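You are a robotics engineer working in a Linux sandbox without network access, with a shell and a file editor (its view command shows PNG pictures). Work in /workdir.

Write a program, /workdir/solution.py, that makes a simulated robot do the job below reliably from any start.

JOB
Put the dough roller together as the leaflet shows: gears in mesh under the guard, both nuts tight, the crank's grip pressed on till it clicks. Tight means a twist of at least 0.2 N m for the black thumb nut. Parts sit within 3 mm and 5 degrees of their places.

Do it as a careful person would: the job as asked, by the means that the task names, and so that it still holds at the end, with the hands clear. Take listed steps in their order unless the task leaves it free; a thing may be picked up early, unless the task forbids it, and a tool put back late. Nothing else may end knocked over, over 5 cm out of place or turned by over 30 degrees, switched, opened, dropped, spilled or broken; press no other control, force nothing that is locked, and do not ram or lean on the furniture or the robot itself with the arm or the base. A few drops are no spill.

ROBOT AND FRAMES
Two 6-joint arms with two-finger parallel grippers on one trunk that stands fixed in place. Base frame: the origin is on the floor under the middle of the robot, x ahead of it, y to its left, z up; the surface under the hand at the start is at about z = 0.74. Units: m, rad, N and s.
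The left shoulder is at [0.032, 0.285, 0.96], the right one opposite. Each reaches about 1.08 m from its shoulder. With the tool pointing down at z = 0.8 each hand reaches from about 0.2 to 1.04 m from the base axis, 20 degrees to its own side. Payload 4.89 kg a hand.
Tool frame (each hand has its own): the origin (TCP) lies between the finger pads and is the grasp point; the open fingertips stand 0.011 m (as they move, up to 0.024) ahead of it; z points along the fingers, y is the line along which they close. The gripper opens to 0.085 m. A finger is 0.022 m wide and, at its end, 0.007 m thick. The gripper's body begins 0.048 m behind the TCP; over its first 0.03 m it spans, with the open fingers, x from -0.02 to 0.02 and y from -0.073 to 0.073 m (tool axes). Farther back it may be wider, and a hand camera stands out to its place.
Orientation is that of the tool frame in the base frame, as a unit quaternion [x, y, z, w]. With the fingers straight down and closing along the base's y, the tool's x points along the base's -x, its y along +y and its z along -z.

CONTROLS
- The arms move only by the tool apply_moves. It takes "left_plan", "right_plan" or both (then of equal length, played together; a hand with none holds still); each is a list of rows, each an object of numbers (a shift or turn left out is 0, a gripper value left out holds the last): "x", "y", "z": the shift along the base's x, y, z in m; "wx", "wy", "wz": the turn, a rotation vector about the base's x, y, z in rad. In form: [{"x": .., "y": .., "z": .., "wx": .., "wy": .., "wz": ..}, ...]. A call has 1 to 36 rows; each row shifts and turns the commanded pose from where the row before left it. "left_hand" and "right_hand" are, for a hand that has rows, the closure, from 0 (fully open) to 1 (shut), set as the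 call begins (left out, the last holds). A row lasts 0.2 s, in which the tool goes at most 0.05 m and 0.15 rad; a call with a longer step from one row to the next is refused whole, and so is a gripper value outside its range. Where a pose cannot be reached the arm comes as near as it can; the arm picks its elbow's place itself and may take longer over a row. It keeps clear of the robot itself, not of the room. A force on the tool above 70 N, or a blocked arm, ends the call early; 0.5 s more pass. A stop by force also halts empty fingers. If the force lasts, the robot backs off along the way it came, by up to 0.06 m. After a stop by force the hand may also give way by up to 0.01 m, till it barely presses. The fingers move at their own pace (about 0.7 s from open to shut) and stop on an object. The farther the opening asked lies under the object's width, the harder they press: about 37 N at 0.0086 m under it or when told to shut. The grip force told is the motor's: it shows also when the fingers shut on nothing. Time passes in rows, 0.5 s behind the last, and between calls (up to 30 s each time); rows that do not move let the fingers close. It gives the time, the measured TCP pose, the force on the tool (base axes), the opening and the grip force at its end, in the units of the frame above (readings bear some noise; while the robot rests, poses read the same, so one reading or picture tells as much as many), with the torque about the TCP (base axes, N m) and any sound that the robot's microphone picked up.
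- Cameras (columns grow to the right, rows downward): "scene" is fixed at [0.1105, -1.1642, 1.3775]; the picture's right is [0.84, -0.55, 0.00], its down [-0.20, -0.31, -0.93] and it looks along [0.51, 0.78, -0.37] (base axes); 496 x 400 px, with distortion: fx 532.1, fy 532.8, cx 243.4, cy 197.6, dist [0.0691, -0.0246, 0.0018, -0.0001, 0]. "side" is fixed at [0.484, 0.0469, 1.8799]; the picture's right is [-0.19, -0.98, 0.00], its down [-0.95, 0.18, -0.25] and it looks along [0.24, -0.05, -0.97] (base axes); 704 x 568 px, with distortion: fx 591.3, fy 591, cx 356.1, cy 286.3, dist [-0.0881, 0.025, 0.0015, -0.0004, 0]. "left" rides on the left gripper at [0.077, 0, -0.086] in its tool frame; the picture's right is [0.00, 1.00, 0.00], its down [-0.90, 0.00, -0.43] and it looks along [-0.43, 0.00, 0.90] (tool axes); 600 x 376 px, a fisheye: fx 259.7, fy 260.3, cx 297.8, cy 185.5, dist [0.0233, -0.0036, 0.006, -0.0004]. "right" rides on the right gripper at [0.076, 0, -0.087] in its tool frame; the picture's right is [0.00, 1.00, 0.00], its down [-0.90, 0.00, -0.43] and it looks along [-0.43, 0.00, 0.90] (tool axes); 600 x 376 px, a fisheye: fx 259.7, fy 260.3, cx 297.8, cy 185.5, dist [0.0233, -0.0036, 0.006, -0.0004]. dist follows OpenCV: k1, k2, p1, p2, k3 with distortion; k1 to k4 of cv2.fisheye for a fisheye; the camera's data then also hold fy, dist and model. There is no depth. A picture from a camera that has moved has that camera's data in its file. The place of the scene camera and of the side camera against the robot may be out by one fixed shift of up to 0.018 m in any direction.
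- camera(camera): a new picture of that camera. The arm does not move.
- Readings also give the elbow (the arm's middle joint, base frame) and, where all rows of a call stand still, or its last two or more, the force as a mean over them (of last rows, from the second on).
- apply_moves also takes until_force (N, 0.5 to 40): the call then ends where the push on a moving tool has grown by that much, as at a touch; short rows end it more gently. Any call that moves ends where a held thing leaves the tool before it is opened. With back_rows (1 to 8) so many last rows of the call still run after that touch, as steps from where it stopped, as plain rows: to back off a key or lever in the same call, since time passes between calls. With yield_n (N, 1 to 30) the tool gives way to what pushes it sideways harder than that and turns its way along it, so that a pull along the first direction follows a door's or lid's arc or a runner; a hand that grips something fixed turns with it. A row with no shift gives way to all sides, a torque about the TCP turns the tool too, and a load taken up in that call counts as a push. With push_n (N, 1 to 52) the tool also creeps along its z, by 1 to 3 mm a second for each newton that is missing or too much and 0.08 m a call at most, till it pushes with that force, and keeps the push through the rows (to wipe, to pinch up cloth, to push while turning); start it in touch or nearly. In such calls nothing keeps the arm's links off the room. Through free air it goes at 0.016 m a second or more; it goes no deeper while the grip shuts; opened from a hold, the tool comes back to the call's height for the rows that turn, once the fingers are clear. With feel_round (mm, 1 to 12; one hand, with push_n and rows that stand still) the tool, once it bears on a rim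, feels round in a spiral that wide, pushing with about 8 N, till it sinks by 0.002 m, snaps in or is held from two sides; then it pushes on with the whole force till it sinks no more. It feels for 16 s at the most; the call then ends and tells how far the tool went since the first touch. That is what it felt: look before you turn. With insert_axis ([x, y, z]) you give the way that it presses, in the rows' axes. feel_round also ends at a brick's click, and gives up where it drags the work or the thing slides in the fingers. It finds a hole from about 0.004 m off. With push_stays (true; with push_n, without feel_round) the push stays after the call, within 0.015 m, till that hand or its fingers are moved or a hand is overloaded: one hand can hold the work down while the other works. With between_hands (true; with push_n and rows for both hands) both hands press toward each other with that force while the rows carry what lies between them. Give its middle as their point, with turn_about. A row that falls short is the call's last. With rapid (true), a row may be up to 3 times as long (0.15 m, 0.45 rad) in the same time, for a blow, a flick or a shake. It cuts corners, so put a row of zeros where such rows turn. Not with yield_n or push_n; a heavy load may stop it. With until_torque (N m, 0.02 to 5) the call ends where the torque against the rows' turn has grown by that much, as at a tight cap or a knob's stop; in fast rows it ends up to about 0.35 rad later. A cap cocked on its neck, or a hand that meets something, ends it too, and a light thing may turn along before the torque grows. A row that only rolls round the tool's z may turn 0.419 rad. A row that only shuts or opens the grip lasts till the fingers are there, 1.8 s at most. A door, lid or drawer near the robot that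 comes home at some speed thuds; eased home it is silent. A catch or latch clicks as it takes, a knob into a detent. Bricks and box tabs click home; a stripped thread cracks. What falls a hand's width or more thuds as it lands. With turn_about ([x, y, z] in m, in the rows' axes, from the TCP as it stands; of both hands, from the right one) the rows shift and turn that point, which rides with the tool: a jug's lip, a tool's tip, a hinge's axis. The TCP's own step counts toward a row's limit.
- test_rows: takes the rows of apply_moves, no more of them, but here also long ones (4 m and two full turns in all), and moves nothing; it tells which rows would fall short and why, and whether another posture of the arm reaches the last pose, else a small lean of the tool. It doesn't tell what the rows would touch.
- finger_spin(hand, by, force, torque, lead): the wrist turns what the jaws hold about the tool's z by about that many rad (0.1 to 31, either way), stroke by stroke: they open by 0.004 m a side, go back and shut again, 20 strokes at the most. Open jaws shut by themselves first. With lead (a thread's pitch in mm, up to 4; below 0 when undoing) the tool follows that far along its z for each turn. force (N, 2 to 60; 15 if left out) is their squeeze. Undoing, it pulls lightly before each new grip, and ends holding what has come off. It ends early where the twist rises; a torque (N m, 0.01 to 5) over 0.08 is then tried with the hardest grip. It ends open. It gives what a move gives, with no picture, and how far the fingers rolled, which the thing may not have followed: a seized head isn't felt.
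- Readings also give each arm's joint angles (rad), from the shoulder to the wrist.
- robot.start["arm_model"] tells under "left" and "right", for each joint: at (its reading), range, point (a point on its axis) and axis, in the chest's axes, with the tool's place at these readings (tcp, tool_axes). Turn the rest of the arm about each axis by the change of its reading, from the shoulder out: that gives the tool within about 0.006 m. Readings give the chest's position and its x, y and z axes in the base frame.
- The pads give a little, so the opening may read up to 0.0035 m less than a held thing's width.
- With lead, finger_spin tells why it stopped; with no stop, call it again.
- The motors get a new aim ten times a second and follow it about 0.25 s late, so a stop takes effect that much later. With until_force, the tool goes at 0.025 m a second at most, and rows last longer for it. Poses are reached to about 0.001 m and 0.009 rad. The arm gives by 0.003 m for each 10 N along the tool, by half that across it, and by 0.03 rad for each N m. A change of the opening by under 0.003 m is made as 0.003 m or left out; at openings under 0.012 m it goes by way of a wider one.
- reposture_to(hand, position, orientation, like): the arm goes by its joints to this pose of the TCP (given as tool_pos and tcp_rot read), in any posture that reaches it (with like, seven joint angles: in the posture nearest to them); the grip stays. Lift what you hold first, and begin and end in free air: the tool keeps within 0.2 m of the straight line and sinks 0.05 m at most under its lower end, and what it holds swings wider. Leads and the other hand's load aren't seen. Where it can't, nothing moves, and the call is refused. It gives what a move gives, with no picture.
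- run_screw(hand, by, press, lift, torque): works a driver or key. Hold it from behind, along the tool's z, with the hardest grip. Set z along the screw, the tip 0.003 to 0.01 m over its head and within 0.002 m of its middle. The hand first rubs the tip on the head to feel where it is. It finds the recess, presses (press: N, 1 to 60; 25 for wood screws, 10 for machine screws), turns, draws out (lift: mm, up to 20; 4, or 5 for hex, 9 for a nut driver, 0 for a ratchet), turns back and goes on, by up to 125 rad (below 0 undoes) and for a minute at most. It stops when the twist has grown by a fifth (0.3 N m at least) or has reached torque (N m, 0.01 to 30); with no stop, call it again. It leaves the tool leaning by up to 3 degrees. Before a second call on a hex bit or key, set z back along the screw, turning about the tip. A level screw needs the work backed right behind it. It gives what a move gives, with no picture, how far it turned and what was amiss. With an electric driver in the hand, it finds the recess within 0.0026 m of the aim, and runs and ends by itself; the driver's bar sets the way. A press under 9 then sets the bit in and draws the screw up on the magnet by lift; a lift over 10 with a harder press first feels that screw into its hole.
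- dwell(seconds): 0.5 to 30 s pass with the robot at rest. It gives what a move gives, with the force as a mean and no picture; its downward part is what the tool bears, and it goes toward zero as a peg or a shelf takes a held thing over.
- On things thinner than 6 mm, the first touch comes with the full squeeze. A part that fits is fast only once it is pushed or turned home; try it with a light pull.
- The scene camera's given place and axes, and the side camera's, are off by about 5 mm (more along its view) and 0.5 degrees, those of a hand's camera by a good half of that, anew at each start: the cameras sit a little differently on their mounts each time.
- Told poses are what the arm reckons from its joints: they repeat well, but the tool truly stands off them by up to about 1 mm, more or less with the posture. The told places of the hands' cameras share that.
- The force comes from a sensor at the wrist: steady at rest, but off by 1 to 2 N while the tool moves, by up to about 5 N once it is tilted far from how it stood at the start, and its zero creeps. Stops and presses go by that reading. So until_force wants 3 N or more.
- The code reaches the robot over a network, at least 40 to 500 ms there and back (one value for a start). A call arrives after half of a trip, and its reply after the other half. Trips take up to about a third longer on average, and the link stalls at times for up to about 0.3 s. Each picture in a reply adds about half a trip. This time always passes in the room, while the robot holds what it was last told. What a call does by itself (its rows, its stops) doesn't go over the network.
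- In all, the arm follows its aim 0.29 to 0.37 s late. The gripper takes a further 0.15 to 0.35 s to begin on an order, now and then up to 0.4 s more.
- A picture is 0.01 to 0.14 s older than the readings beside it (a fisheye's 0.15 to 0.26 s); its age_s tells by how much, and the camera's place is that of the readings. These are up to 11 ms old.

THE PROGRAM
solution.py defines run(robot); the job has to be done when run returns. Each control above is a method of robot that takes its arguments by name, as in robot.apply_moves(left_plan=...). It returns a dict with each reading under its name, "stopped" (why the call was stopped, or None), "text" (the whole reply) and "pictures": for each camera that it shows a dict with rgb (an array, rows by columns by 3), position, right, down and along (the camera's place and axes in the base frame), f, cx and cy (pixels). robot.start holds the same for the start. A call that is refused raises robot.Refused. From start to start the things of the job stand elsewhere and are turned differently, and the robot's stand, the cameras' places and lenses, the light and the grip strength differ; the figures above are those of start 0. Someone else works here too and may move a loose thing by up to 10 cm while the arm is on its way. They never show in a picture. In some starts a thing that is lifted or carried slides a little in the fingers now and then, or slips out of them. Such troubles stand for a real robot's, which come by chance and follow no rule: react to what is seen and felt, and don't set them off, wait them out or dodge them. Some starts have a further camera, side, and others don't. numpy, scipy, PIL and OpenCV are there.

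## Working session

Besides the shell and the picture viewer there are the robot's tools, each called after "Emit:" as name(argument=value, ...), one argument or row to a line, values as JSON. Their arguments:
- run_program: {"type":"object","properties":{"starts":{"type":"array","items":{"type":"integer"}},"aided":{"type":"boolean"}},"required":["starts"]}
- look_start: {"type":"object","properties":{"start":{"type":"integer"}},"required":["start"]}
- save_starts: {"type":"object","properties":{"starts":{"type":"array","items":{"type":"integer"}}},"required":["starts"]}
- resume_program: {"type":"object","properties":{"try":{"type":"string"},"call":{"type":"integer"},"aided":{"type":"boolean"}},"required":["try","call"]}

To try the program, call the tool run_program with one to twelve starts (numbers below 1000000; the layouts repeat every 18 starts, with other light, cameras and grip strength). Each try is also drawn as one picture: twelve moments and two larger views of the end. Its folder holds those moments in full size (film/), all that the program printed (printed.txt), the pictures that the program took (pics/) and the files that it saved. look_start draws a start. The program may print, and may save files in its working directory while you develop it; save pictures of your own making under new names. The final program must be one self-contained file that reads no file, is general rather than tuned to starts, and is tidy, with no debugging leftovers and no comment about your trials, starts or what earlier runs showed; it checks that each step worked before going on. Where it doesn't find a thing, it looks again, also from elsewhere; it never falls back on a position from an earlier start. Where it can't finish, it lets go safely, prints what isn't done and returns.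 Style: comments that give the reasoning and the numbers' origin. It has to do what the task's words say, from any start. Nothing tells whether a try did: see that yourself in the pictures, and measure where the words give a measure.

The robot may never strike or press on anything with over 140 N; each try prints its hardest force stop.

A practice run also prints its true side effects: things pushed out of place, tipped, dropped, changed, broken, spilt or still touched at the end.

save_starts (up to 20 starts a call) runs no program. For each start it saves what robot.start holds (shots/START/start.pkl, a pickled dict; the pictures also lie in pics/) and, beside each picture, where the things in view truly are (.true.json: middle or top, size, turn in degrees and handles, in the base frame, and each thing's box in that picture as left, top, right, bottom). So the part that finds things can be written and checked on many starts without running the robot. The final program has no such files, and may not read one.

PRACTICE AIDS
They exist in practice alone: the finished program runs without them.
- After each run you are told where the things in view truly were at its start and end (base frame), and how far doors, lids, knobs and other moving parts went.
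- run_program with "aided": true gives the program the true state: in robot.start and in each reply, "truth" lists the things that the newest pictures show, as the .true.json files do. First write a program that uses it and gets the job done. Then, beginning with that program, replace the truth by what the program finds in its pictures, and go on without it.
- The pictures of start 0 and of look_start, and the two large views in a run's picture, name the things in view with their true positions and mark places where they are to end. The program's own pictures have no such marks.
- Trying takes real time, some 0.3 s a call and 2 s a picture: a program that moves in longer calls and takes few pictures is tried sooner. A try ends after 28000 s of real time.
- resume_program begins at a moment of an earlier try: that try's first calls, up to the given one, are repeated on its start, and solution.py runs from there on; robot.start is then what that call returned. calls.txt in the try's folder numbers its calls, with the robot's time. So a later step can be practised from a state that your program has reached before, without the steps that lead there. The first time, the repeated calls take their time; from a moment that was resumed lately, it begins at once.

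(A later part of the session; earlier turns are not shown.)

```bash
cd /workdir; cat src/q_*
```

```text
# ---------------------------------------------------------------------------------------------
# The job
# ---------------------------------------------------------------------------------------------

class Job:
    ATTEMPTS = 12
    # The push (N) at which a loose fit counts as blocked or as seated. Parts slide in the fingers at 19 N.
    SEATING_FORCE = 8.0
    # Half as much again as the job asks for, as the wrist's reading errs by some hundredths (N m).
    NUT_TORQUE = 0.3
    # Push fits take up to 45 N, but the machine slides over the table at about 26 N unless it is held down.
    PRESSING_FORCE, HOLDING_FORCE = 50.0, 30.0
    # How far a part may be from its seat: what the job allows, less the error of the measurement.
    SEAT_DISTANCE, SEAT_ANGLE = 2.5 * MM, 4.0
    # The crank may hang so far (degrees) from straight down: at its grip that makes 2 mm.
    CRANK_ANGLE = 1.7

    def __init__(self, robot):
        self.arms, self.world = Arms(robot), World()
        self.kinds, self.mover = self.world.kinds, Mover(self.arms, self.world)
        self.eyes = Eyes(self.arms, self.world, self.mover)
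        self.handler = Handler(self.arms, self.world, self.mover, self.eyes)
        self.places = leaflet_places(self.kinds)
        self.crank_place, self.grip_place = self.places[-2:]
        self.tight_nuts = []

    def fast(self, place):
        """Whether a part needs no more screwing or pressing. The grip is the only one that snaps."""
        if place is self.grip_place:
            return any("snap" in sound or "click" in sound for sound in self.arms.sounds)
        return place.kind is not self.kinds.nut or place in self.tight_nuts

    def undone(self):
        return [place.name + " (not fast)" * place.filled for place in self.places
                if not (place.filled and self.fast(place))]

    def work(self):
        self.prepare()
        self.persist(Siting(self.handler, self.places).arrange)
        for place in self.places:
            self.persist(self.do, place)
        self.persist(self.review)

    def finish(self):
        """Sets down what is still held, and takes the hands clear."""
        with contextlib.suppress(Setback):
            self.handler.empty_hands()
        for hand in HANDS:
            with contextlib.suppress(Setback):
                if self.handler.keeps(hand):
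                    self.handler.let_go(hand)
                self.mover.park(hand)

    def persist(self, step, *arguments):
        """Repeats a step after a setback, with empty hands and the frame measured anew."""
        used = 0
        while True:
            try:
                if used:
                    self.handler.empty_hands()
                    self.eyes.inspect(self.world.frame)
                return step(*arguments)
            except Setback as setback:
                used += setback.weight
                if used >= self.ATTEMPTS:
                    raise

    def prepare(self):
        for hand in HANDS:
            rise = max(0, Eyes.SURVEY_HEIGHT - self.arms.aim[hand][2, 3])
            self.arms.slide(hand, moved(self.arms.aim[hand], rise * EZ), 0.04)
        self.eyes.take_stock(self.eyes.get_bearings())

    def do(self, place):
        """One step of the leaflet, from wherever an earlier attempt has left it."""
        if place is self.grip_place and place.thing is not None:
            # The crank sits loosely on its hexagon, so a failed attempt with the grip may have taken it off.
            self.do(self.crank_place)
        hand = None if place.filled else self.fill(place)
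        # The hand that has let go of a tall part sees it too steeply to tell how high it stands.
        self.check(place, [self.mover.look(hand)] if hand and place.kind.shape.high[2] < 0.1 else [])
        if not self.fast(place):
            self.check(place, [self.mover.look(self.press_grip() if place is self.grip_place else self.tighten(place))])
        if not self.fast(place):
            if place.kind is self.kinds.nut:
                # So many turns would have taken it home: it is cocked or upside down, and has to come off.
                place.thing.seat, place.thing.fallen = None, True
            raise Setback(f"the {place.kind.name} is not fast")
        if place is self.grip_place:
            self.straighten()

    def review(self):
        """A last look at the parts that the nuts do not lock in, as a hand may have brushed them since."""
        kinds, views = self.kinds, self.eyes.views_of(self.world.frame, 3, 0.33, (40, 60))
        for place in self.places:
            if not place.filled:
                self.do(place)
            elif place.kind in (kinds.guard, kinds.table, kinds.crank, kinds.grip):
                self.check(place, views, assurance=0.5)

    def start_of(self, thing, place):
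        """The stop at which a part is taken. One that is stuck on its way in comes out the same way."""
        frame, items = self.world.frame.pose, self.world.items(thing)
        if thing is place.thing and place.engaged(frame):
            return Stop(thing.kind, thing.pose, items, (place.way - place.offset(frame)) @ frame[:3, :3].T)
        return taking_stop(thing, items)

    def fill(self, place):
        """Brings a part to its place, setting it down and taking it anew if need be. Returns the last hand, if any."""
        world = self.world
        if place is self.crank_place and not place.engaged(world.frame.pose):
            # The drive roller turns by some degrees as it settles into its seats.
            place.seat = crank_seat(self.eyes.hexagon_roll())
        if place.thing is None:
            goal = place.stop(world.frame.pose, world.items())
            place.thing = min((thing for thing in world.loose if thing.kind is place.kind),
                              key=lambda thing: plan_carries(self.start_of(thing, place), [goal])[0])
        thing = place.thing
        for _ in range(7):
            self.eyes.inspect(thing)
            if place is self.grip_place and place.engaged(world.frame.pose, place.rest + self.SEAT_DISTANCE):
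                # It is on its pin after all, and a pull on it would take the crank off the shaft.
                thing.seat, thing.fallen = inverse(world.frame.pose) @ thing.pose, False
                return None
            start, goal = self.start_of(thing, place), place.stop(world.frame.pose, world.items(thing))
            carry = self.handler.plan(thing, start, goal)
            if carry is None:
                self.make_room(thing, place)
                continue
            _, stop, h, j = carry
            self.handler.take(thing, start, h, j)
            if stop is goal:
                self.fit_in(place, HANDS[h], *goal.choice(h, j))
                return HANDS[h]
            self.handler.set_down(HANDS[h], stop)
        raise Setback(f"the {thing.kind.name} does not come to lie as it should")

    def make_room(self, thing, place):
        """Sets aside a loose part that bars this one's way to its place. If there is none, or none
        that can be set aside, the part itself is pushed to a more open spot."""
        world, frame = self.world, self.world.frame.pose
        spots = np.array([thing.middle, (frame @ place.seat)[:3, 3]])[:, :2]
        gaps = {other: np.linalg.norm(spots - other.middle[:2], axis=1).min() - other.kind.shape.radius
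                for other in world.loose if other is not thing}
        near = [other for other in sorted(gaps, key=gaps.get) if gaps[other] < 0.2]
        room = Shape([box(-120, 120, -120, 120, 0, 100)], step=500)
        for count, other in enumerate(near, 1):
            items = world.items(thing, *near[:count])
            if self.handler.plan(thing, taking_stop(thing, items), place.stop(frame, items)):
                if self.handler.set_aside(other, [(room, shift(x, y, FLOOR)) for x, y in spots]):
                    return
                break
        self.handler.nudge(thing)

    def fit_in(self, place, hand, target, play):
        """Lines the held part up by sight, puts it home and lets go."""
        # The variant of the seat, under the part's symmetry, that the plan chose.
        variant = inverse(self.world.frame.pose @ place.seat) @ target

        def tool_for(off, twist=offset()):
            seat = moved(twisted(place.seat, twist), off)
            return self.world.frame.pose @ seat @ variant @ inverse(self.mover.loads[hand][1])

        self.mover.go(hand, tool_for(place.way[0]))
        self.arms.sounds.clear()
        try:
            self.line_up(place, hand, functools.partial(tool_for, place.way[0]), tool_for(0))
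            self.handler.guarded(hand, tool_for(place.way[1]))
            self.enter(place, hand, tool_for)
        except Setback:
            if self.handler.keeps(hand):
                self.mover.troubles.append(tool_for(0))
                self.back_out(place, hand)
            raise
        try:
            self.mover.park(OTHER[hand])
            if place.kind is self.kinds.nut:
                self.screw(place, hand)
            if place is self.crank_place:
                view = self.mover.look(hand)
                self.eyes.locate_frame(view)
                self.follow_crank(view)
                self.mover.loads[hand] = place.thing, inverse(view.tool) @ place.thing.pose
                self.hang_crank(hand)
        finally:
            self.handler.release(hand, play)
            place.thing.seat = inverse(self.world.frame.pose) @ place.thing.pose

    def back_out(self, place, hand):
        """Draws a held part straight off its place, far enough that no end of it stays caught if it has swung."""
        thing, in_hand = self.mover.loads[hand]
        frame, tool = self.world.frame.pose, self.arms.aim[hand]
        thing.pose = tool @ in_hand
        rest = max(place.way[0] @ place.out, place.way[-1] @ place.out + 0.025) - place.offset(frame) @ place.out
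        self.arms.slide(hand, moved(tool, max(rest, 0) * frame[:3, :3] @ place.out), 0.005)

    def line_up(self, place, hand, wanted, home, twice=False):
        """Measures frame and part in one picture, and moves the tool to the pose that wanted() then gives.
        The other hand may look too; it keeps clear of this one's way home."""
        for count in range(3):
            view = self.mover.look(hand)
            self.eyes.locate_frame(view)
            self.eyes.locate_held(hand, view, home, twice and count == 0)
            in_hand = self.mover.loads[hand][1]
            slide, swing = gap_between(in_hand @ place.kind.grasps[self.handler.grasps[hand]], np.eye(4))
            # Beyond this the pads have too little of it to push it home.
            if slide > 0.016 or swing > 15:
                raise Setback(f"the {place.kind.name} has slid too far in the fingers")
            if place is self.grip_place:
                self.follow_crank(view)
                if self.eyes.refutes(view, self.crank_place.thing):
                    raise Setback("the crank is not on its shaft")
            corners = apply(in_hand, place.kind.shape.corners)
            miss = np.abs(apply(wanted(), corners) - apply(view.tool, corners)).max()
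            stopped = miss > 0.25 * MM and self.arms.settle(hand, wanted(), corners[:, 2].max())
            if stopped:
                raise Setback(stopped)
            if miss < 2 * MM:
                return

    def enter(self, place, hand, tool_for):
        """Feels the part in from the last point of its way. Where it is blocked, it looks from the
        side too, and then tries beside. Level fits lie across the own camera's view, so they always do."""
        for count, twist in enumerate(itertools.chain([offset()] * 2, itertools.islice(place.tries, 8))):
            self.line_up(place, hand, functools.partial(tool_for, place.way[-1], twist), tool_for(0),
                         twice=count > 0 or place.out[2] < 0.5)
            self.arms.slide(hand, tool_for(-3 * MM * place.out, twist), 1 * MM, until_force=self.SEATING_FORCE)
            if not self.handler.holds(hand):
                raise Setback(f"the {place.kind.name} has slipped")
            # The arm gives under the push, and the stop leaves the tool where it barely presses.
            short = (self.arms.tool(hand) - tool_for(0, twist))[:3, 3] @ self.world.frame.pose[:3, :3] @ place.out
            L('  enter', twist[:4] * 1e3, round(short * 1e3, 1))  #DBG
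            if short < place.rest + self.SEAT_DISTANCE:
                return
            # Somewhat farther back than before, as the part may have swung in the fingers.
            self.arms.slide(hand, tool_for(place.way[-1] + 0.01 * place.out, twist), 0.004)
        raise Setback(f"the {place.kind.name} does not go in")

    def screw(self, place, hand):
        """Runs a nut down its stud until it is tight. One call of the control makes up to five turns."""
        for _ in range(6):
            stopped = self.arms.call("finger_spin", [hand], hand=hand, by=31, lead=1.0, torque=self.NUT_TORQUE)
            L('  screw', (inverse(self.world.frame.pose @ place.seat) @ self.arms.tool(hand) @ self.mover.loads[hand][1])[:3, 3] * 1e3)  #DBG
            if "rose to the torque" in str(stopped):
                self.tight_nuts.append(place)
            if stopped:
                break
        self.mover.loads[hand] = place.thing, inverse(self.arms.tool(hand)) @ self.world.frame.pose @ place.seat

    @contextlib.contextmanager
    def gripping(self, place):
        """For as long as this lasts, a hand holds a fitted part where it sits."""
        thing, liking = place.thing, functools.partial(place.liking, self.world.frame.pose)
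        stop = Stop(thing.kind, thing.pose, self.world.items(thing), (), liking).shun(self.mover.wariness)
        cost, h, j = stop.cheapest()
        if not np.isfinite(cost):
            raise Setback(f"no hand can turn the {thing.kind.name}")
        self.handler.take(thing, stop, h, j)
        try:
            yield HANDS[h]
        finally:
            self.handler.release(HANDS[h], stop.choice(h, j)[1])
            self.world.move(thing, thing.pose)

    def tighten(self, place):
        """Goes on with a nut that is on its stud but not yet tight. Returns the hand."""
        with self.gripping(place) as hand:
            self.screw(place, hand)
        return hand

    def note_roll(self, roll):
        """Notes how far (degrees) the crank is turned from hanging straight down, which sets the grip's place too."""
        crank, grip = self.crank_place, self.grip_place
        crank.seat, grip.seat = crank_seat(roll), crank_seat(roll) @ GRIP_ON_CRANK
        self.world.move(crank.thing, self.world.frame.pose @ crank.seat)

    def follow_crank(self, view):
        self.note_roll(self.eyes.crank_roll(self.crank_place.thing, view))

    def hang_crank(self, hand):
        """Turns the crank, and the rollers with it, until it hangs straight down as in the leaflet."""
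        frame, tool, roll = self.world.frame.pose, self.arms.aim[hand], roll_of(self.crank_place.seat)
        if abs(roll) > self.CRANK_ANGLE:
            # The shaft lags by some 5 degrees, from the play in the socket and in its seats.
            beyond = -roll - 5 * np.sign(roll)
            turns = np.r_[np.linspace(0, beyond, 15), np.linspace(beyond, -roll, 4)]
            self.arms.follow({hand: [frame @ round_drive(by) @ inverse(frame) @ tool for by in turns]})
            self.note_roll(0)

    def straighten(self):
        """The press may have turned the crank a little; it is turned back by its grip."""
        for _ in range(3):
            if abs(roll_of(self.crank_place.seat)) > self.CRANK_ANGLE:
                with self.gripping(self.grip_place) as hand:
                    self.hang_crank(hand)
                self.check(self.grip_place, [self.mover.look(hand)])

    def check(self, place, views, assurance=0.0):
        """Makes sure that a part sits at its place. The views' evidence adds to the assurance
        that there already is: one clear view is enough, else more are taken from other sides."""
        thing, frame, expected = place.thing, self.world.frame, place.thing.seat
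        allowed = self.SEAT_DISTANCE + (0 if self.fast(place) else place.rest)
        views, sightings = list(views), [(0.0, expected)]
        for count in range(len(views) + 4):
            if count == len(views):
                views.append(self.eyes.view_of_fitted(thing, views))
            self.eyes.locate_frame(views[count])
            # Once the grip is on, it shows the crank's turn far better than the thin arm does.
            if place is self.crank_place and not self.grip_place.filled:
                self.follow_crank(views[count])
            quality = self.eyes.locate_fitted(thing, views[count], place.likely_seats(expected)) / thing.kind.clarity
            if place is self.grip_place and quality > Eyes.SURE:
                _, y, z = apply(inverse(frame.pose @ DRIVE_SEAT), thing.middle)
                self.note_roll(np.degrees(np.arctan2(y, -z)))
            distance, angle = thing.kind.misfit(thing.seat, place.seat)
            # A wrong pose still reaches a quality of about 0.3.
            if distance < allowed and angle < self.SEAT_ANGLE:
                assurance += max(0, quality - 0.3)
            else:
                assurance -= max(0, quality - 0.5)
                sightings.append((quality, thing.seat))
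            if assurance > 0.6:
                return
            self.world.move(thing, frame.pose @ expected)
        quality, seat = max(sightings, key=lambda sighting: sighting[0])
        thing.pose, thing.seat, thing.fallen = frame.pose @ seat, None, quality < Eyes.SURE
        raise Setback(f"the {thing.kind.name} does not sit at its place")

    def pressing_poses(self):
        """The hand that pushes on the grip, its tool pose, and the other hand's on the machine, or None."""
        frame, items, plans = self.world.frame.pose, self.world.items(), []
        for hand in HANDS:
            push = pressing_stop(frame, self.grip_place.thing.pose, items).shun(self.mover.wariness).only(hand)
            cost, _, j = push.cheapest()
            if np.isfinite(cost):
                tool = push.pose @ PUSH.grasps[j]
                hold = Stop(HOLD_DOWN, frame, items).shun(self.mover.wariness).only(OTHER[hand], joints_for(hand, tool))
                effort, _, k = hold.cheapest()
                plans.append((cost + min(effort, 10), hand, tool, frame @ HOLD_DOWN.grasps[k] if effort < 10 else None))
        if not plans:
            raise Setback("no hand can push on the grip")
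        return min(plans, key=lambda plan: plan[0])[1:]

    @contextlib.contextmanager
    def holding_down(self, hand, tool):
        """For as long as this lasts, the hand's shut fingertips press the machine to the table."""
        self.arms.open_to(hand, 0)
        self.mover.go(hand, tool @ shift(z=-Stop.RUN_IN), alone=False)
        try:
            self.handler.guarded(hand, tool)
            self.arms.follow({hand: [tool]}, rest=12, push_n=self.HOLDING_FORCE, push_stays=True)
            yield
        finally:
            self.handler.withdraw(hand, 0)
            self.arms.aim[hand] = self.arms.tool(hand)
            self.mover.park(hand)

    def press_grip(self):
        """Pushes on the grip's end with the shut fingertips, as their friction is too weak for
        the fit, in small steps until it has clicked. Returns the hand."""
        arms, inward = self.arms, self.world.frame.pose[:3, 0]
        hand, tool, hold = self.pressing_poses()
        before = moved(tool, -PUSH_RUN * inward)
        self.mover.park(OTHER[hand])
        arms.open_to(hand, 0)
        self.mover.go(hand, before @ shift(z=-Stop.RUN_IN))
        try:
            self.handler.guarded(hand, before)
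            with contextlib.nullcontext() if hold is None else self.holding_down(OTHER[hand], hold):
                idle = arms.force(hand)
                arms.slide(hand, moved(tool, 0.016 * inward), 1.5 * MM, until_force=6)
                # Each step adds some 2.5 N. Two more follow the click, to take the grip fully home.
                # The tool gives way by 5 mm at most; if it goes farther, the machine slides.
                touch, extra = arms.tool(hand), 2
                for _ in range(30):
                    L('  push', round((idle - arms.force(hand)) @ inward, 1), (arms.tool(hand) - tool)[:3, 3] @ self.world.frame.pose[:3, :3] * 1e3, arms.force(OTHER[hand]), self.fast(self.grip_place))  #DBG
                    extra -= self.fast(self.grip_place)
                    if (extra < 0 or (idle - arms.force(hand)) @ inward > self.PRESSING_FORCE
                            or (arms.tool(hand) - touch)[:3, 3] @ inward > 0.012):
                        break
                    arms.slide(hand, moved(arms.aim[hand], 1.2 * MM * inward))
                arms.slide(hand, before, 0.004)
        finally:
            arms.slide(hand, before, 0.004)
            self.handler.withdraw(hand, 0.05)
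        return hand


def run(robot):
    job = Job(robot)
    try:
        job.work()
    # The lookup and value errors are those of a picture or a plan with nothing usable in it.
    except (Setback, LookupError, ValueError) as reason:
        print(f"Stopped: {reason}. Not done: {', '.join(job.undone()) or 'the last look at the whole'}.")
    else:
        print("The dough roller is put together.")
    finally:
        job.finish()
```

```bash
cd /workdir; cat src/g_* src/h_* src/k_*
```

```text
# ---------------------------------------------------------------------------------------------
# The arms' geometry, and what they would hit. These functions take stacks of poses or joints.
# ---------------------------------------------------------------------------------------------

# Link lengths and the right arm's base as robot.start["arm_model"] gives them. The left arm is
# the right one's mirror image. Joints are counted without the dummy third reading.
UPPER_ARM, FOREARM, WRIST_SIDE, WRIST_DROP, HAND_LENGTH = 0.425, 0.392, 0.134, 0.100, 0.242
ARM_BASE = np.array([0.06, -0.42, 0.96])
MIRROR = {"left": np.diag([1.0, -1, 1, 1]), "right": np.eye(4)}
# Inside the true ranges by a margin, and clear of the straight elbow and the straight wrist,
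# where small tool moves take large joint moves.
JOINT_LOW = np.array([-1.6, -1.4, 0.28, -1.05, 0.3, -2.98])
JOINT_HIGH = np.array([1.9, 1.8, 2.75, 4.6, np.pi - 0.3, 2.98])
# The hand camera's nominal place: 76 mm to the side, 86 mm back, pitched by 25.5 degrees.
CAMERA_ON_TOOL = shift(0.076, 0, -0.086) @ turn(EY, -25.5) @ turn(EZ, 90)
FULL_OPENING = 0.085
DOWN = turn(EY, 180)


def dot(a, b):
    return (a * b).sum(-1, keepdims=True)


def arm_plane(heading):
    """The level directions along and across the plane in which the arm folds."""
    return np.cos(heading) * EX + np.sin(heading) * EY, np.cos(heading) * EY - np.sin(heading) * EX


def arm_points(hand, q):
    """The tool's pose, and the shoulder, elbow and wrist points of the links' centre lines."""
    heading, shoulder, fold, wrist_pitch, bend, roll = np.split(np.asarray(q), 6, -1)
    out, side = arm_plane(heading)
    pitch = shoulder + fold - wrist_pitch
    elbow = ARM_BASE + UPPER_ARM * (np.sin(shoulder) * out + np.cos(shoulder) * EZ)
    wrist = elbow + FOREARM * (np.sin(shoulder + fold) * out + np.cos(shoulder + fold) * EZ)
    drop, below = np.cos(pitch) * out - np.sin(pitch) * EZ, -np.sin(pitch) * out - np.cos(pitch) * EZ
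    centre = wrist + WRIST_SIDE * side + WRIST_DROP * drop
    z = np.cos(bend) * side + np.sin(bend) * below
    across = np.sin(bend) * side - np.cos(bend) * below
    x, y = np.sin(roll) * across - np.cos(roll) * drop, np.cos(roll) * across + np.sin(roll) * drop
    tool = np.zeros((*heading.shape[:-1], 4, 4))
    tool[..., :3, :], tool[..., 3, 3] = np.stack([x, y, z, centre + HAND_LENGTH * z], -1), 1
    points = np.stack([ARM_BASE + 0.138 * side, elbow + 0.138 * side, elbow, wrist, wrist - 0.02 * side,
                       wrist + WRIST_SIDE * side - 0.02 * drop, centre], -2)
    return MIRROR[hand] @ tool @ MIRROR[hand], apply(MIRROR[hand], points)


def tool_at(hand, q):
    return arm_points(hand, q)[0]


def joints_for(hand, tool):
    """The joints that put the tool there, elbow up and wrist as at the start; NaN if too far."""
    T = MIRROR[hand] @ tool @ MIRROR[hand]
    x, z = T[..., :3, 0], T[..., :3, 2]
    centre = T[..., :3, 3] - HAND_LENGTH * z - ARM_BASE
    with np.errstate(invalid="ignore"):
        span = np.hypot(centre[..., :1], centre[..., 1:2])
        heading = np.arctan2(centre[..., 1:2], centre[..., :1]) - np.arcsin(WRIST_SIDE / span)
        out, side = arm_plane(heading)
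        pitch = np.arctan2(-dot(z, out), -z[..., 2:])
        drop, below = np.cos(pitch) * out - np.sin(pitch) * EZ, -np.sin(pitch) * out - np.cos(pitch) * EZ
        wrist = centre - WRIST_DROP * drop
        r, h = dot(wrist, out), wrist[..., 2:]
        fold = np.arccos((r * r + h * h - UPPER_ARM ** 2 - FOREARM ** 2) / (2 * UPPER_ARM * FOREARM))
    shoulder = np.arctan2(r, h) - np.arctan2(FOREARM * np.sin(fold), UPPER_ARM + FOREARM * np.cos(fold))
    bend = np.arccos(np.clip(dot(z, side), -1, 1))
    roll = np.arctan2(dot(x, np.sin(bend) * side - np.cos(bend) * below), -dot(x, drop))
    return np.concatenate([heading, shoulder, fold, shoulder + fold - pitch, bend, roll], -1)


def strain(q):
    """0 for a comfortable posture, growing toward the joints' limits, infinite beyond them."""
    room = np.nan_to_num(np.minimum(q - JOINT_LOW, JOINT_HIGH - q), nan=-1.0)
    return np.where(room.min(-1) > 0, (np.maximum(0, 1 - room / 0.4) ** 2).sum(-1), np.inf)


@functools.lru_cache
def hand_spheres(opening):
    """Last wrist link, camera, the box opposite it and the gripper as spheres (x, y, z, radius) in the tool frame."""
    inner, tip = opening / MM / 2, finger_lead(opening) / MM
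    rows = [(0, 0, z, 42) for z in range(-115, -250, -30)]
    rows += [(82, 0, -98, 26), (58, 0, -118, 15), (0, 0, -80, 20)]
    rows += [(-44, y, z, 15) for y in (-8, 8) for z in (-100, -118)]
    for s in (1, -1):
        rows += [(x, s * (inner + 3.7), z, 3.7) for x in (-7.3, 0, 7.3)
                 for z in np.linspace(tip - 33.8, tip - 3.7, 5)]
        rows += [(x, s * (inner + y), tip - 0.5, 0.5) for x in (-10.5, 10.5) for y in (0.5, 6.5)]
        rows += [(0, s * (inner + 9), tip - back, 6) for back in (25, 35)]
        rows += [(x, s * (inner + y), tip - back, 7.5) for x in (-6.5, 6.5) for y, back in ((16, 46), (25.5, 51))]
        rows += [(x, s * (13 + t * (inner - 5.5)), -77.5 + t * (tip + 33), 6.5)
                 for x in (-13, 0, 13) for t in np.linspace(0, 1, 5)]
        rows += [(0, s * (55 + inner / 6), -64 - inner * 0.56, 14), (0, s * 35, -85, 20),
                 (0, s * (40 + inner * 0.6), -55 - inner * 0.2, 13)]
    return np.array(rows, float) * MM


def placed(T, spheres):
    centres = spheres[:, :3] @ np.swapaxes(T[..., :3, :3], -1, -2) + T[..., None, :3, 3]
    return np.concatenate([centres, np.broadcast_to(spheres[:, 3:], (*centres.shape[:-1], 1))], -1)


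def link_spheres(points):
    """The arm's links as spheres, a few mm stouter than they look in the pictures."""
    links = [(0, 1, 0.065, 7), (2, 3, 0.05, 9), (4, 5, 0.046, 4), (5, 6, 0.046, 4)]
    centres = np.concatenate([np.linspace(points[..., a, :], points[..., b, :], count, axis=-2)
                              for a, b, _, count in links], -2)
    radii = np.concatenate([np.full((count, 1), radius) for _, _, radius, count in links])
    return np.concatenate([centres, np.broadcast_to(radii, (*centres.shape[:-1], 1))], -1)


def stout_spheres(hand, q):
    """A whole arm with its open hand, without the fingers' fine detail."""
    tool, points = arm_points(hand, q)
    return np.concatenate([link_spheres(points), placed(tool, STOUT_HAND)], -2)


def sphere_gap(a, b):
    apart = np.linalg.norm(a[..., :, None, :3] - b[..., None, :, :3], axis=-1)
    return (apart - a[..., :, None, 3] - b[..., None, :, 3]).min()


STOUT_HAND = np.r_[[row for row in hand_spheres(0.05) if row[3] > 0.012], [(0, 0, -0.015, 0.04)]]


class Obstacles:
    """The table's plane, the boxes round the solids of (shape, pose) items, and the robot itself."""

    # The robot keeps clear of itself and would stop short of a pose that comes nearer than this.
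    ARM_GAP = 0.02
    # Its bench and its trunk, as large as test_rows makes them out to be.
    BODY = Shape([box(-300, 170, -600, 600, 0, 810), box(-250, 150, -90, 90, 810, 1500)], step=500)
    # Clearances are told up to this much.
    RANGE = 0.06

    def __init__(self, items, other_arm=None, room=True):
        """With room false, the items are all that there is."""
        self.floor, self.other_arm = FLOOR if room else -np.inf, other_arm
        frames, halves = [], []
        for shape, T in items + [(self.BODY, np.eye(4))] * room:
            frames += [T @ shift(*middle) for middle, _ in shape.boxes]
            halves += [half for _, half in shape.boxes]
        frames, self.halves = np.array(frames, np.float32), np.array(halves, np.float32)
        self.axes, self.middles = frames[:, :3, :3], frames[:, :3, 3]
        self.extents = np.einsum("bij,bj->bi", np.abs(self.axes), self.halves)

    def clearance(self, spheres):
        spheres = spheres.reshape(-1, 4).astype(np.float32)
        centres, radii = spheres[:, :3], spheres[:, 3]
        gap = min(self.RANGE, (centres[:, 2] - radii).min() - self.floor)
        low, high = (centres - radii[:, None]).min(0), (centres + radii[:, None]).max(0)
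        near = ((self.middles + self.extents > low - gap) & (self.middles - self.extents < high + gap)).all(1)
        if gap > 0 and near.any():
            axes = self.axes[near]
            offsets = centres @ np.concatenate(axes, 1) - np.einsum("bi,bij->bj", self.middles[near], axes).ravel()
            squares = np.maximum(np.abs(offsets) - self.halves[near].ravel(), 0) ** 2
            distances = np.sqrt((squares[:, 0::3] + squares[:, 1::3] + squares[:, 2::3]).min(1))
            gap = min(gap, (distances - radii).min())
        return gap

    def arm_clearance(self, hand, q):
        """The same for the links, which also have to spare the other arm and their own hand."""
        if not np.isfinite(strain(q)).all():
            return -1.0
        tool, points = arm_points(hand, q)
        links, stout = link_spheres(points), placed(tool, STOUT_HAND)
        gap = min(self.clearance(links), sphere_gap(links[..., :12, :], stout) - self.ARM_GAP)
        if self.other_arm is not None:
            gap = min(gap, sphere_gap(np.concatenate([links, stout], -2), self.other_arm) - self.ARM_GAP)
        return gap


# ---------------------------------------------------------------------------------------------
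# Talking to the robot
# ---------------------------------------------------------------------------------------------

class Arms:
    """Moves the hands through absolute poses, and keeps the latest readings."""

    ROWS_PER_CALL = 36

    def __init__(self, robot):
        self.robot, self.reading = robot, robot.start
        self.aim = {hand: self.tool(hand) for hand in HANDS}
        self.sounds = []
        # How each camera sits on its hand as told (a mean, as single readings are rounded),
        # and the correction to that, which calibrate() measures.
        self.told_mounts = {hand: [] for hand in HANDS}
        self.mounts = {hand: np.eye(4) for hand in HANDS}

    def tool(self, hand):
        return pose(Rotation.from_quat(self.reading[hand + "_tcp_rot"]).as_matrix(), self.reading[hand + "_tool_pos"])

    def joints(self, hand):
        q = joints_for(hand, self.tool(hand))
        return q if np.isfinite(q).all() else np.delete(self.reading[hand + "_joint angles"], 2)

    def opening(self, hand):
        return self.reading[hand + "_grip_width"]

    def force(self, hand):
        return np.array(self.reading[hand + "_wrist_force"])

    def call(self, control, hands, **arguments):
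        """Runs a control that moves these hands; tells why it stopped, or None."""
        try:
            self.reading = getattr(self.robot, control)(**arguments)
        except self.robot.Refused as refusal:
            raise Setback(f"the robot refused: {refusal}") from refusal
        if self.reading.get("heard"):
            self.sounds.append(str(self.reading["heard"]))
        for hand in hands:
            # A stop, and any control that steers by itself, leaves the aim at the measured pose.
            if self.reading["stopped"] or control != "apply_moves":
                self.aim[hand] = self.tool(hand)
        return self.reading["stopped"]

    def follow(self, paths, rest=2, **options):
        """Plays a list of poses for each hand, then rests so many rows, as the arm runs late."""
        paths = {hand: [*path, *[path[-1]] * rest] for hand, path in paths.items()}
        for first in range(0, max(map(len, paths.values())), self.ROWS_PER_CALL):
            plans, ends = {}, {}
            for hand, path in paths.items():
                part = [self.aim[hand], *path[first:first + self.ROWS_PER_CALL]]
                plans[hand + "_plan"] = [dict(zip(("x", "y", "z", "wx", "wy", "wz"), map(float, twist_between(a, b))))
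                                         for a, b in zip(part, part[1:])]
                ends[hand] = part[-1]
            stopped = self.call("apply_moves", paths, **plans, **options)
            if stopped:
                return stopped
            self.aim.update(ends)
        return None

    def slide(self, hand, goal, step=0.025, **options):
        return self.follow({hand: line_between(self.aim[hand], goal, step)}, **options)

    def settle(self, hand, goal, lever=0.0):
        """Reaches goal as exactly as the arm can, for a point that far ahead of the TCP.

        The arm ignores errors under 1 mm and 0.009 rad, but follows a larger step well. So the
        goal is approached from just beyond those bounds, and what is still missing is added."""
        aside = goal @ shift(z=-3 * MM) @ turn(EZ, 1.5)
        for _ in range(3):
            stopped = self.follow({hand: [*line_between(self.aim[hand], aside, 0.02), goal]})
            if stopped:
                return stopped
            miss = twist_between(goal, self.tool(hand))
            if np.linalg.norm(miss[:3] + np.cross(miss[3:], lever * goal[:3, 2])) < 0.45 * MM:
                break
            self.aim[hand] = self.tool(hand)
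        return None

    def open_to(self, hand, width):
        """Sets the opening, and waits for the fingers, which may begin up to 0.75 s late."""
        if abs(width - self.opening(hand)) > 3 * MM:
            closure = float(np.clip(1 - width / FULL_OPENING, 0, 1))
            self.follow({hand: [self.aim[hand]]}, rest=4, **{hand + "_hand": closure})

    def look(self, hand, known):
        picture = self.robot.camera(camera=hand)["pictures"][hand]
        view = View(hand, picture, self.mounts, opening=self.opening(hand), known=known)
        self.told_mounts[hand].append(twist_between(CAMERA_ON_TOOL, inverse(self.tool(hand)) @ view.told))
        view.tool = view.told @ inverse(twisted(CAMERA_ON_TOOL, np.median(self.told_mounts[hand], 0)))
        return view


# ---------------------------------------------------------------------------------------------
# Getting about
# ---------------------------------------------------------------------------------------------

# An idle arm waits folded at its own side, out of the other one's way.
PARKED = joints_for("right", shift(0.3, -0.62, 1.2) @ DOWN)


def raised(q, angle):
    """The posture with the shoulder drawn back and the tool's direction kept."""
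    return q - angle * np.array([0, 1, 0, 1, 0, 0])


def joint_line(hand, a, b, step, swing):
    """Postures after a up to b, so close that the tool goes at most step (m) and swing (rad)."""
    count = 2
    while True:
        postures = np.linspace(a, b, count + 1)
        tools = tool_at(hand, postures)
        steps = np.linalg.norm(np.diff(tools[:, :3, 3], axis=0), axis=1)
        cosines = (np.einsum("nij,nij->n", tools[1:, :3, :3], tools[:-1, :3, :3]) - 1) / 2
        excess = max(steps.max() / step, np.arccos(min(1, cosines.min())) / swing)
        if excess <= 1:
            return postures[1:]
        count = int(count * excess) + 1


@functools.lru_cache
def viewpoints(distance, elevations):
    """Tool poses whose camera sees the origin 12 degrees above the picture's middle, past the fingers."""
    return np.array([turn(EZ, azimuth) @ turn(EY, 90 + elevation) @ shift(z=-distance) @ turn(EZ, roll)
                     @ turn(EX, -12) @ inverse(CAMERA_ON_TOOL) for elevation in elevations
                     for azimuth in range(0, 360, 30) for roll in range(0, 360, 30)])


class Trip:
    """Finds a free way between two postures: the postures after start, up to the goal, or None."""

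    # Long ways are gone this high over the table: above the guard, the tallest loose part,
    # in case somebody has put it elsewhere.
    HEIGHT = 0.16
    # A load is kept lower where there is room, so that it neither falls hard nor rolls far if it
    # slips. It gets a wider berth there, as it may have swung in the fingers.
    LOAD_HEIGHTS = 0.05, 0.075, 0.1, 0.125
    MARGIN, LOAD_MARGIN = 0.012, 0.025

    def __init__(self, hand, goal, spheres, obstacles, start):
        """The spheres cover the hand and its load."""
        self.hand, self.start, self.goal, self.spheres, self.obstacles = hand, start, goal, spheres, obstacles

    def _room(self, postures):
        # Work on a part may have left the arm a little beyond the joint ranges that plans keep to.
        within = np.clip(postures, JOINT_LOW + 1e-3, JOINT_HIGH - 1e-3)
        return min(self.obstacles.clearance(placed(tool_at(self.hand, postures), self.spheres)),
                   self.obstacles.arm_clearance(self.hand, within))

    def _height(self, a, b=None):
        """The least height of hand and load over the table, in a posture or on the way to another."""
        postures = a if b is None else np.linspace(a, b, 12)
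        return placed(tool_at(self.hand, postures), self.spheres)[..., 2].min() - 0.004 - FLOOR

    def _clear(self, a, b, margin=MARGIN):
        # Near an end that is itself close to something, it is enough not to come closer.
        gap = min([1] + [self._room(end) for end in (a, b) if end is self.start or end is self.goal])
        margin = min(margin, 0.8 * gap, gap - 0.5 * MM)
        postures = joint_line(self.hand, a, b, 0.015, 0.1)
        return all(self._room(part) > margin for part in np.array_split(postures, len(postures) // 8 + 1))

    def _shifted(self, q, by):
        return joints_for(self.hand, moved(tool_at(self.hand, q), by))

    def _aloft(self, q, extra, straight):
        """A posture at the height for long ways: straight up if that is asked and in reach, else swung up."""
        above = self._shifted(q, EZ * (max(0, self.HEIGHT - self._height(q)) + 0.4 * extra))
        if straight and np.isfinite(strain(above)):
            return above
        enough = (angle for angle in np.arange(0, 0.9, 0.03) if self._height(raised(q, angle)) > self.HEIGHT)
        return raised(q, next(enough, 0.9) + extra)

    def low_start(self, off_frame):
        """The postures for a load's first stretch: straight toward the goal and low, for as far as there is room.
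        One that has to rise anyway does so before it is over the frame, out of which it would be hard to get."""
        if self._height(self.start) > self.LOAD_HEIGHTS[-1]:
            return []
        way, tools = [self.start], tool_at(self.hand, np.array([self.start, self.goal]))
        stations = [self.start, *joint_line(self.hand, self.start, self.goal, 0.05, 0.4)]
        spots = np.linspace(*tools[:, :3, 3], len(stations))
        if self._height(self.goal) > self.LOAD_HEIGHTS[-1]:
            spots = itertools.takewhile(lambda spot: off_frame(spot) > 0.06, spots)
        for q, spot in zip(stations, spots):
            onto_line = (spot - tool_at(self.hand, q)[:3, 3]) * (1, 1, 0)
            for height in self.LOAD_HEIGHTS:
                low = self._shifted(q, onto_line + (height - self._height(q)) * EZ)
                if (np.isfinite(strain(low)) and np.abs(low - q).max() < 1.5
                        and self._room(low) > self.LOAD_MARGIN and self._clear(way[-1], low, self.LOAD_MARGIN)):
                    way.append(low)
                    break
            else:
                break
        return way[1:]

    def direct_way(self):
        twist = twist_between(*tool_at(self.hand, np.array([self.start, self.goal])))
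        short = np.linalg.norm(twist[:2]) < 0.06 and np.linalg.norm(twist[3:]) < 0.52
        if (short or self._height(self.start, self.goal) > self.HEIGHT) and self._clear(self.start, self.goal):
            return [self.goal]

    def high_way(self):
        """Ways grow from both ends until two of them can be joined: first simply higher and higher,
        then with ever wider detours."""
        random, trees = np.random.default_rng(0), ([[self.start]], [[self.goal]])
        for attempt, (own, other) in itertools.product(range(250), (trees, trees[::-1])):
            spread = max(0, attempt - 11) / 250 * np.array([0.6, 0.6, 0.9, 0.9, 0.9, 1.5])
            way = own[random.integers(len(own)) if attempt > 40 and attempt % 2 else 0]
            via = self._aloft(way[-1], 0.08 * (attempt % 6), attempt % 12 < 6) + spread * random.normal(size=6)
            if np.isfinite(strain(via)) and self._height(via) > self.HEIGHT - 0.01 and self._clear(way[-1], via):
                own.append(way + [via])
                for back in other[1:][-2:]:
                    if self._height(via, back[-1]) > self.HEIGHT - 0.01 and self._clear(via, back[-1]):
                        whole = own[-1] + back[::-1]
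                        return whole[1:] if own is trees[0] else whole[-2::-1]


class Mover:
    """Takes the arms from pose to pose without touching anything."""

    def __init__(self, arms, world):
        self.arms, self.world = arms, world
        # For each hand, None or the thing that it holds and that thing's pose in the tool frame.
        self.loads = {hand: None for hand in HANDS}
        # The tool poses at which something went wrong: the next attempt had better be different.
        self.troubles = []

    def wariness(self, tools):
        """A cost for each of the tool poses: 2 for every trouble within some 3 cm and 15 degrees of it."""
        costs = np.zeros(tools.shape[:-2])
        for T in self.troubles:
            cosines = ((tools[..., :3, :3] * T[:3, :3]).sum((-1, -2)) - 1) / 2
            costs += 2 * np.exp(20 * (cosines - 1) - ((tools[..., :3, 3] - T[:3, 3]) ** 2).sum(-1) / 0.04 ** 2)
        return costs

    def obstacles(self, hand, *without, other_at=None):
        """What this hand has to spare; the other arm counts where it is, or in the postures given."""
        held = [load[0] for load in self.loads.values() if load]
        other = OTHER[hand]
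        other_arm = stout_spheres(other, self.arms.joints(other) if other_at is None else other_at).reshape(-1, 4)
        return Obstacles(self.world.items(*held, *without) + self.world.unseen, other_arm)

    def _spheres(self, hand):
        spheres = hand_spheres(self.arms.opening(hand))
        if self.loads[hand]:
            thing, in_hand = self.loads[hand]
            spheres = np.r_[spheres, placed(in_hand, thing.kind.spheres)]
        return spheres

    def route(self, hand, goal):
        """The way to the joints goal as legs, each a list of postures, after which the arm pauses."""
        trip = functools.partial(Trip, hand, goal, self._spheres(hand), self.obstacles(hand))
        start = self.arms.joints(hand)
        low = trip(start).low_start(self.world.off_frame) if self.loads[hand] and not trip(start).direct_way() else []
        for legs in [[low[:1], low[1:]]] * (len(low) > 2) + [[]]:
            rest = trip(low[-1] if legs else start)
            way = rest.direct_way() or rest.high_way()
            if way:
                return legs + [[q] for q in way]
        self.troubles.append(tool_at(hand, goal))
        raise Setback("there is no free way for the arm")

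    def go(self, hand, goal, alone=True):
        """Brings the tool to goal; the other arm makes room first, unless it is wanted where it is."""
        if alone:
            self.park(OTHER[hand])
        joints = joints_for(hand, goal)
        if not np.isfinite(strain(joints)):
            raise Setback("a pose is out of reach")
        # Rows stay under the robot's limits of 0.05 m and 0.15 rad; loads are carried more slowly.
        step = 0.028 if self.loads[hand] else 0.047
        path, last = line_between(self.arms.aim[hand], self.arms.tool(hand), step), self.arms.joints(hand)
        for leg in self.route(hand, joints):
            for posture in leg:
                if np.abs(posture - last).max() > 1e-3:
                    path += list(tool_at(hand, joint_line(hand, last, posture, step, 0.135)))
                last = posture
            # The arm runs late, and would cut the corner.
            path.append(path[-1])
        stopped = self.arms.follow({hand: path + [goal]}, rest=1)
        distance, angle = gap_between(self.arms.tool(hand), goal)
        if stopped or distance > 0.008 or angle > 3:
            self.troubles.append(goal)
            raise Setback(stopped or "the arm fell short of a pose")

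    def park(self, hand):
        if np.abs(self.arms.joints(hand) - PARKED).max() > 0.05:
            self.go(hand, tool_at(hand, PARKED), alone=False)

    def gripper(self, hand):
        return gripper_shape(self.arms.opening(hand)), self.arms.tool(hand)

    def look(self, hand):
        if self.loads[hand]:
            thing, in_hand = self.loads[hand]
            thing.pose = self.arms.tool(hand) @ in_hand
        return self.arms.look(hand, self.world.items())

    def look_at(self, points, distance, elevations, hands=HANDS, unlike=(), through=(), beside=None):
        """An empty hand's picture of one or more points from that far, if possible from other sides than the
        views in unlike. The things in through may stand in the line of sight. The other arm is parked
        first, unless beside holds the postures that it is at work in."""
        points = np.reshape(points, (-1, 3))
        target, lowest = points.mean(0), FLOOR + Trip.HEIGHT * (1 if beside is None else 0.5)
        tools = moved(viewpoints(distance, elevations), target)
        cameras = tools @ CAMERA_ON_TOOL
        costs, postures = [], []
        for hand in hands:
            postures.append(joints_for(hand, tools))
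            cost = strain(postures[-1]) + 0.15 * np.nan_to_num(np.abs(postures[-1] - self.arms.joints(hand))).sum(1)
            cost += 5 * np.linalg.norm(apply(MIRROR[hand], ARM_BASE) - target)
            for view in unlike:
                same_side = unit(cameras[:, :3, 3] - target) @ unit(view.camera[:3, 3] - target)
                same_roll = cameras[:, :3, 0] @ view.camera[:3, 0]
                cost += 3 * np.exp(4 * (same_side - 1)) + 1.5 * np.exp(1.5 * (same_roll - 1))
            costs.append(cost + 1.5 * (1 + tools[:, 2, 2]) + self.wariness(tools))
        blockers = self.world.items(*through) + ([] if beside is None else [self.gripper(OTHER[hands[0]])])
        obstacles = [self.obstacles(hand, other_at=PARKED if beside is None else beside) for hand in hands]

        def shown(eye):
            """The share of the points that show from there. A single point has to do so by a margin."""
            return 1 - np.mean(np.any([np.zeros(len(points))] + [
                shape.hides(apply(inverse(T), eye), apply(inverse(T), points), 0.005 if len(points) == 1 else 0.001)
                for shape, T in blockers], 0))

        for k, n in zip(*np.unravel_index(np.argsort(costs, axis=None), np.shape(costs))):
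            if not np.isfinite(costs[k][n]):
                break
            hand, spheres = hands[k], placed(tools[n], hand_spheres(FULL_OPENING))
            if (spheres[:, 2].min() > lowest
                    and min(obstacles[k].clearance(spheres), obstacles[k].arm_clearance(hand, postures[k][n])) > 0.03
                    and shown(cameras[n, :3, 3]) > 0.4):
                self.go(hand, tools[n], alone=beside is None)
                self.arms.open_to(hand, FULL_OPENING)
                return self.look(hand)
        if distance < 0.5:
            return self.look_at(points, distance + 0.06, elevations, hands, unlike, through, beside)
        if beside is None and through is not self.world.things:
            # Something that lies deep between others shows at least in part from right above.
            return self.look_at(points, 0.26, (70, 85), HANDS, unlike, self.world.things)
        raise Setback("no camera can be brought to look there")
```

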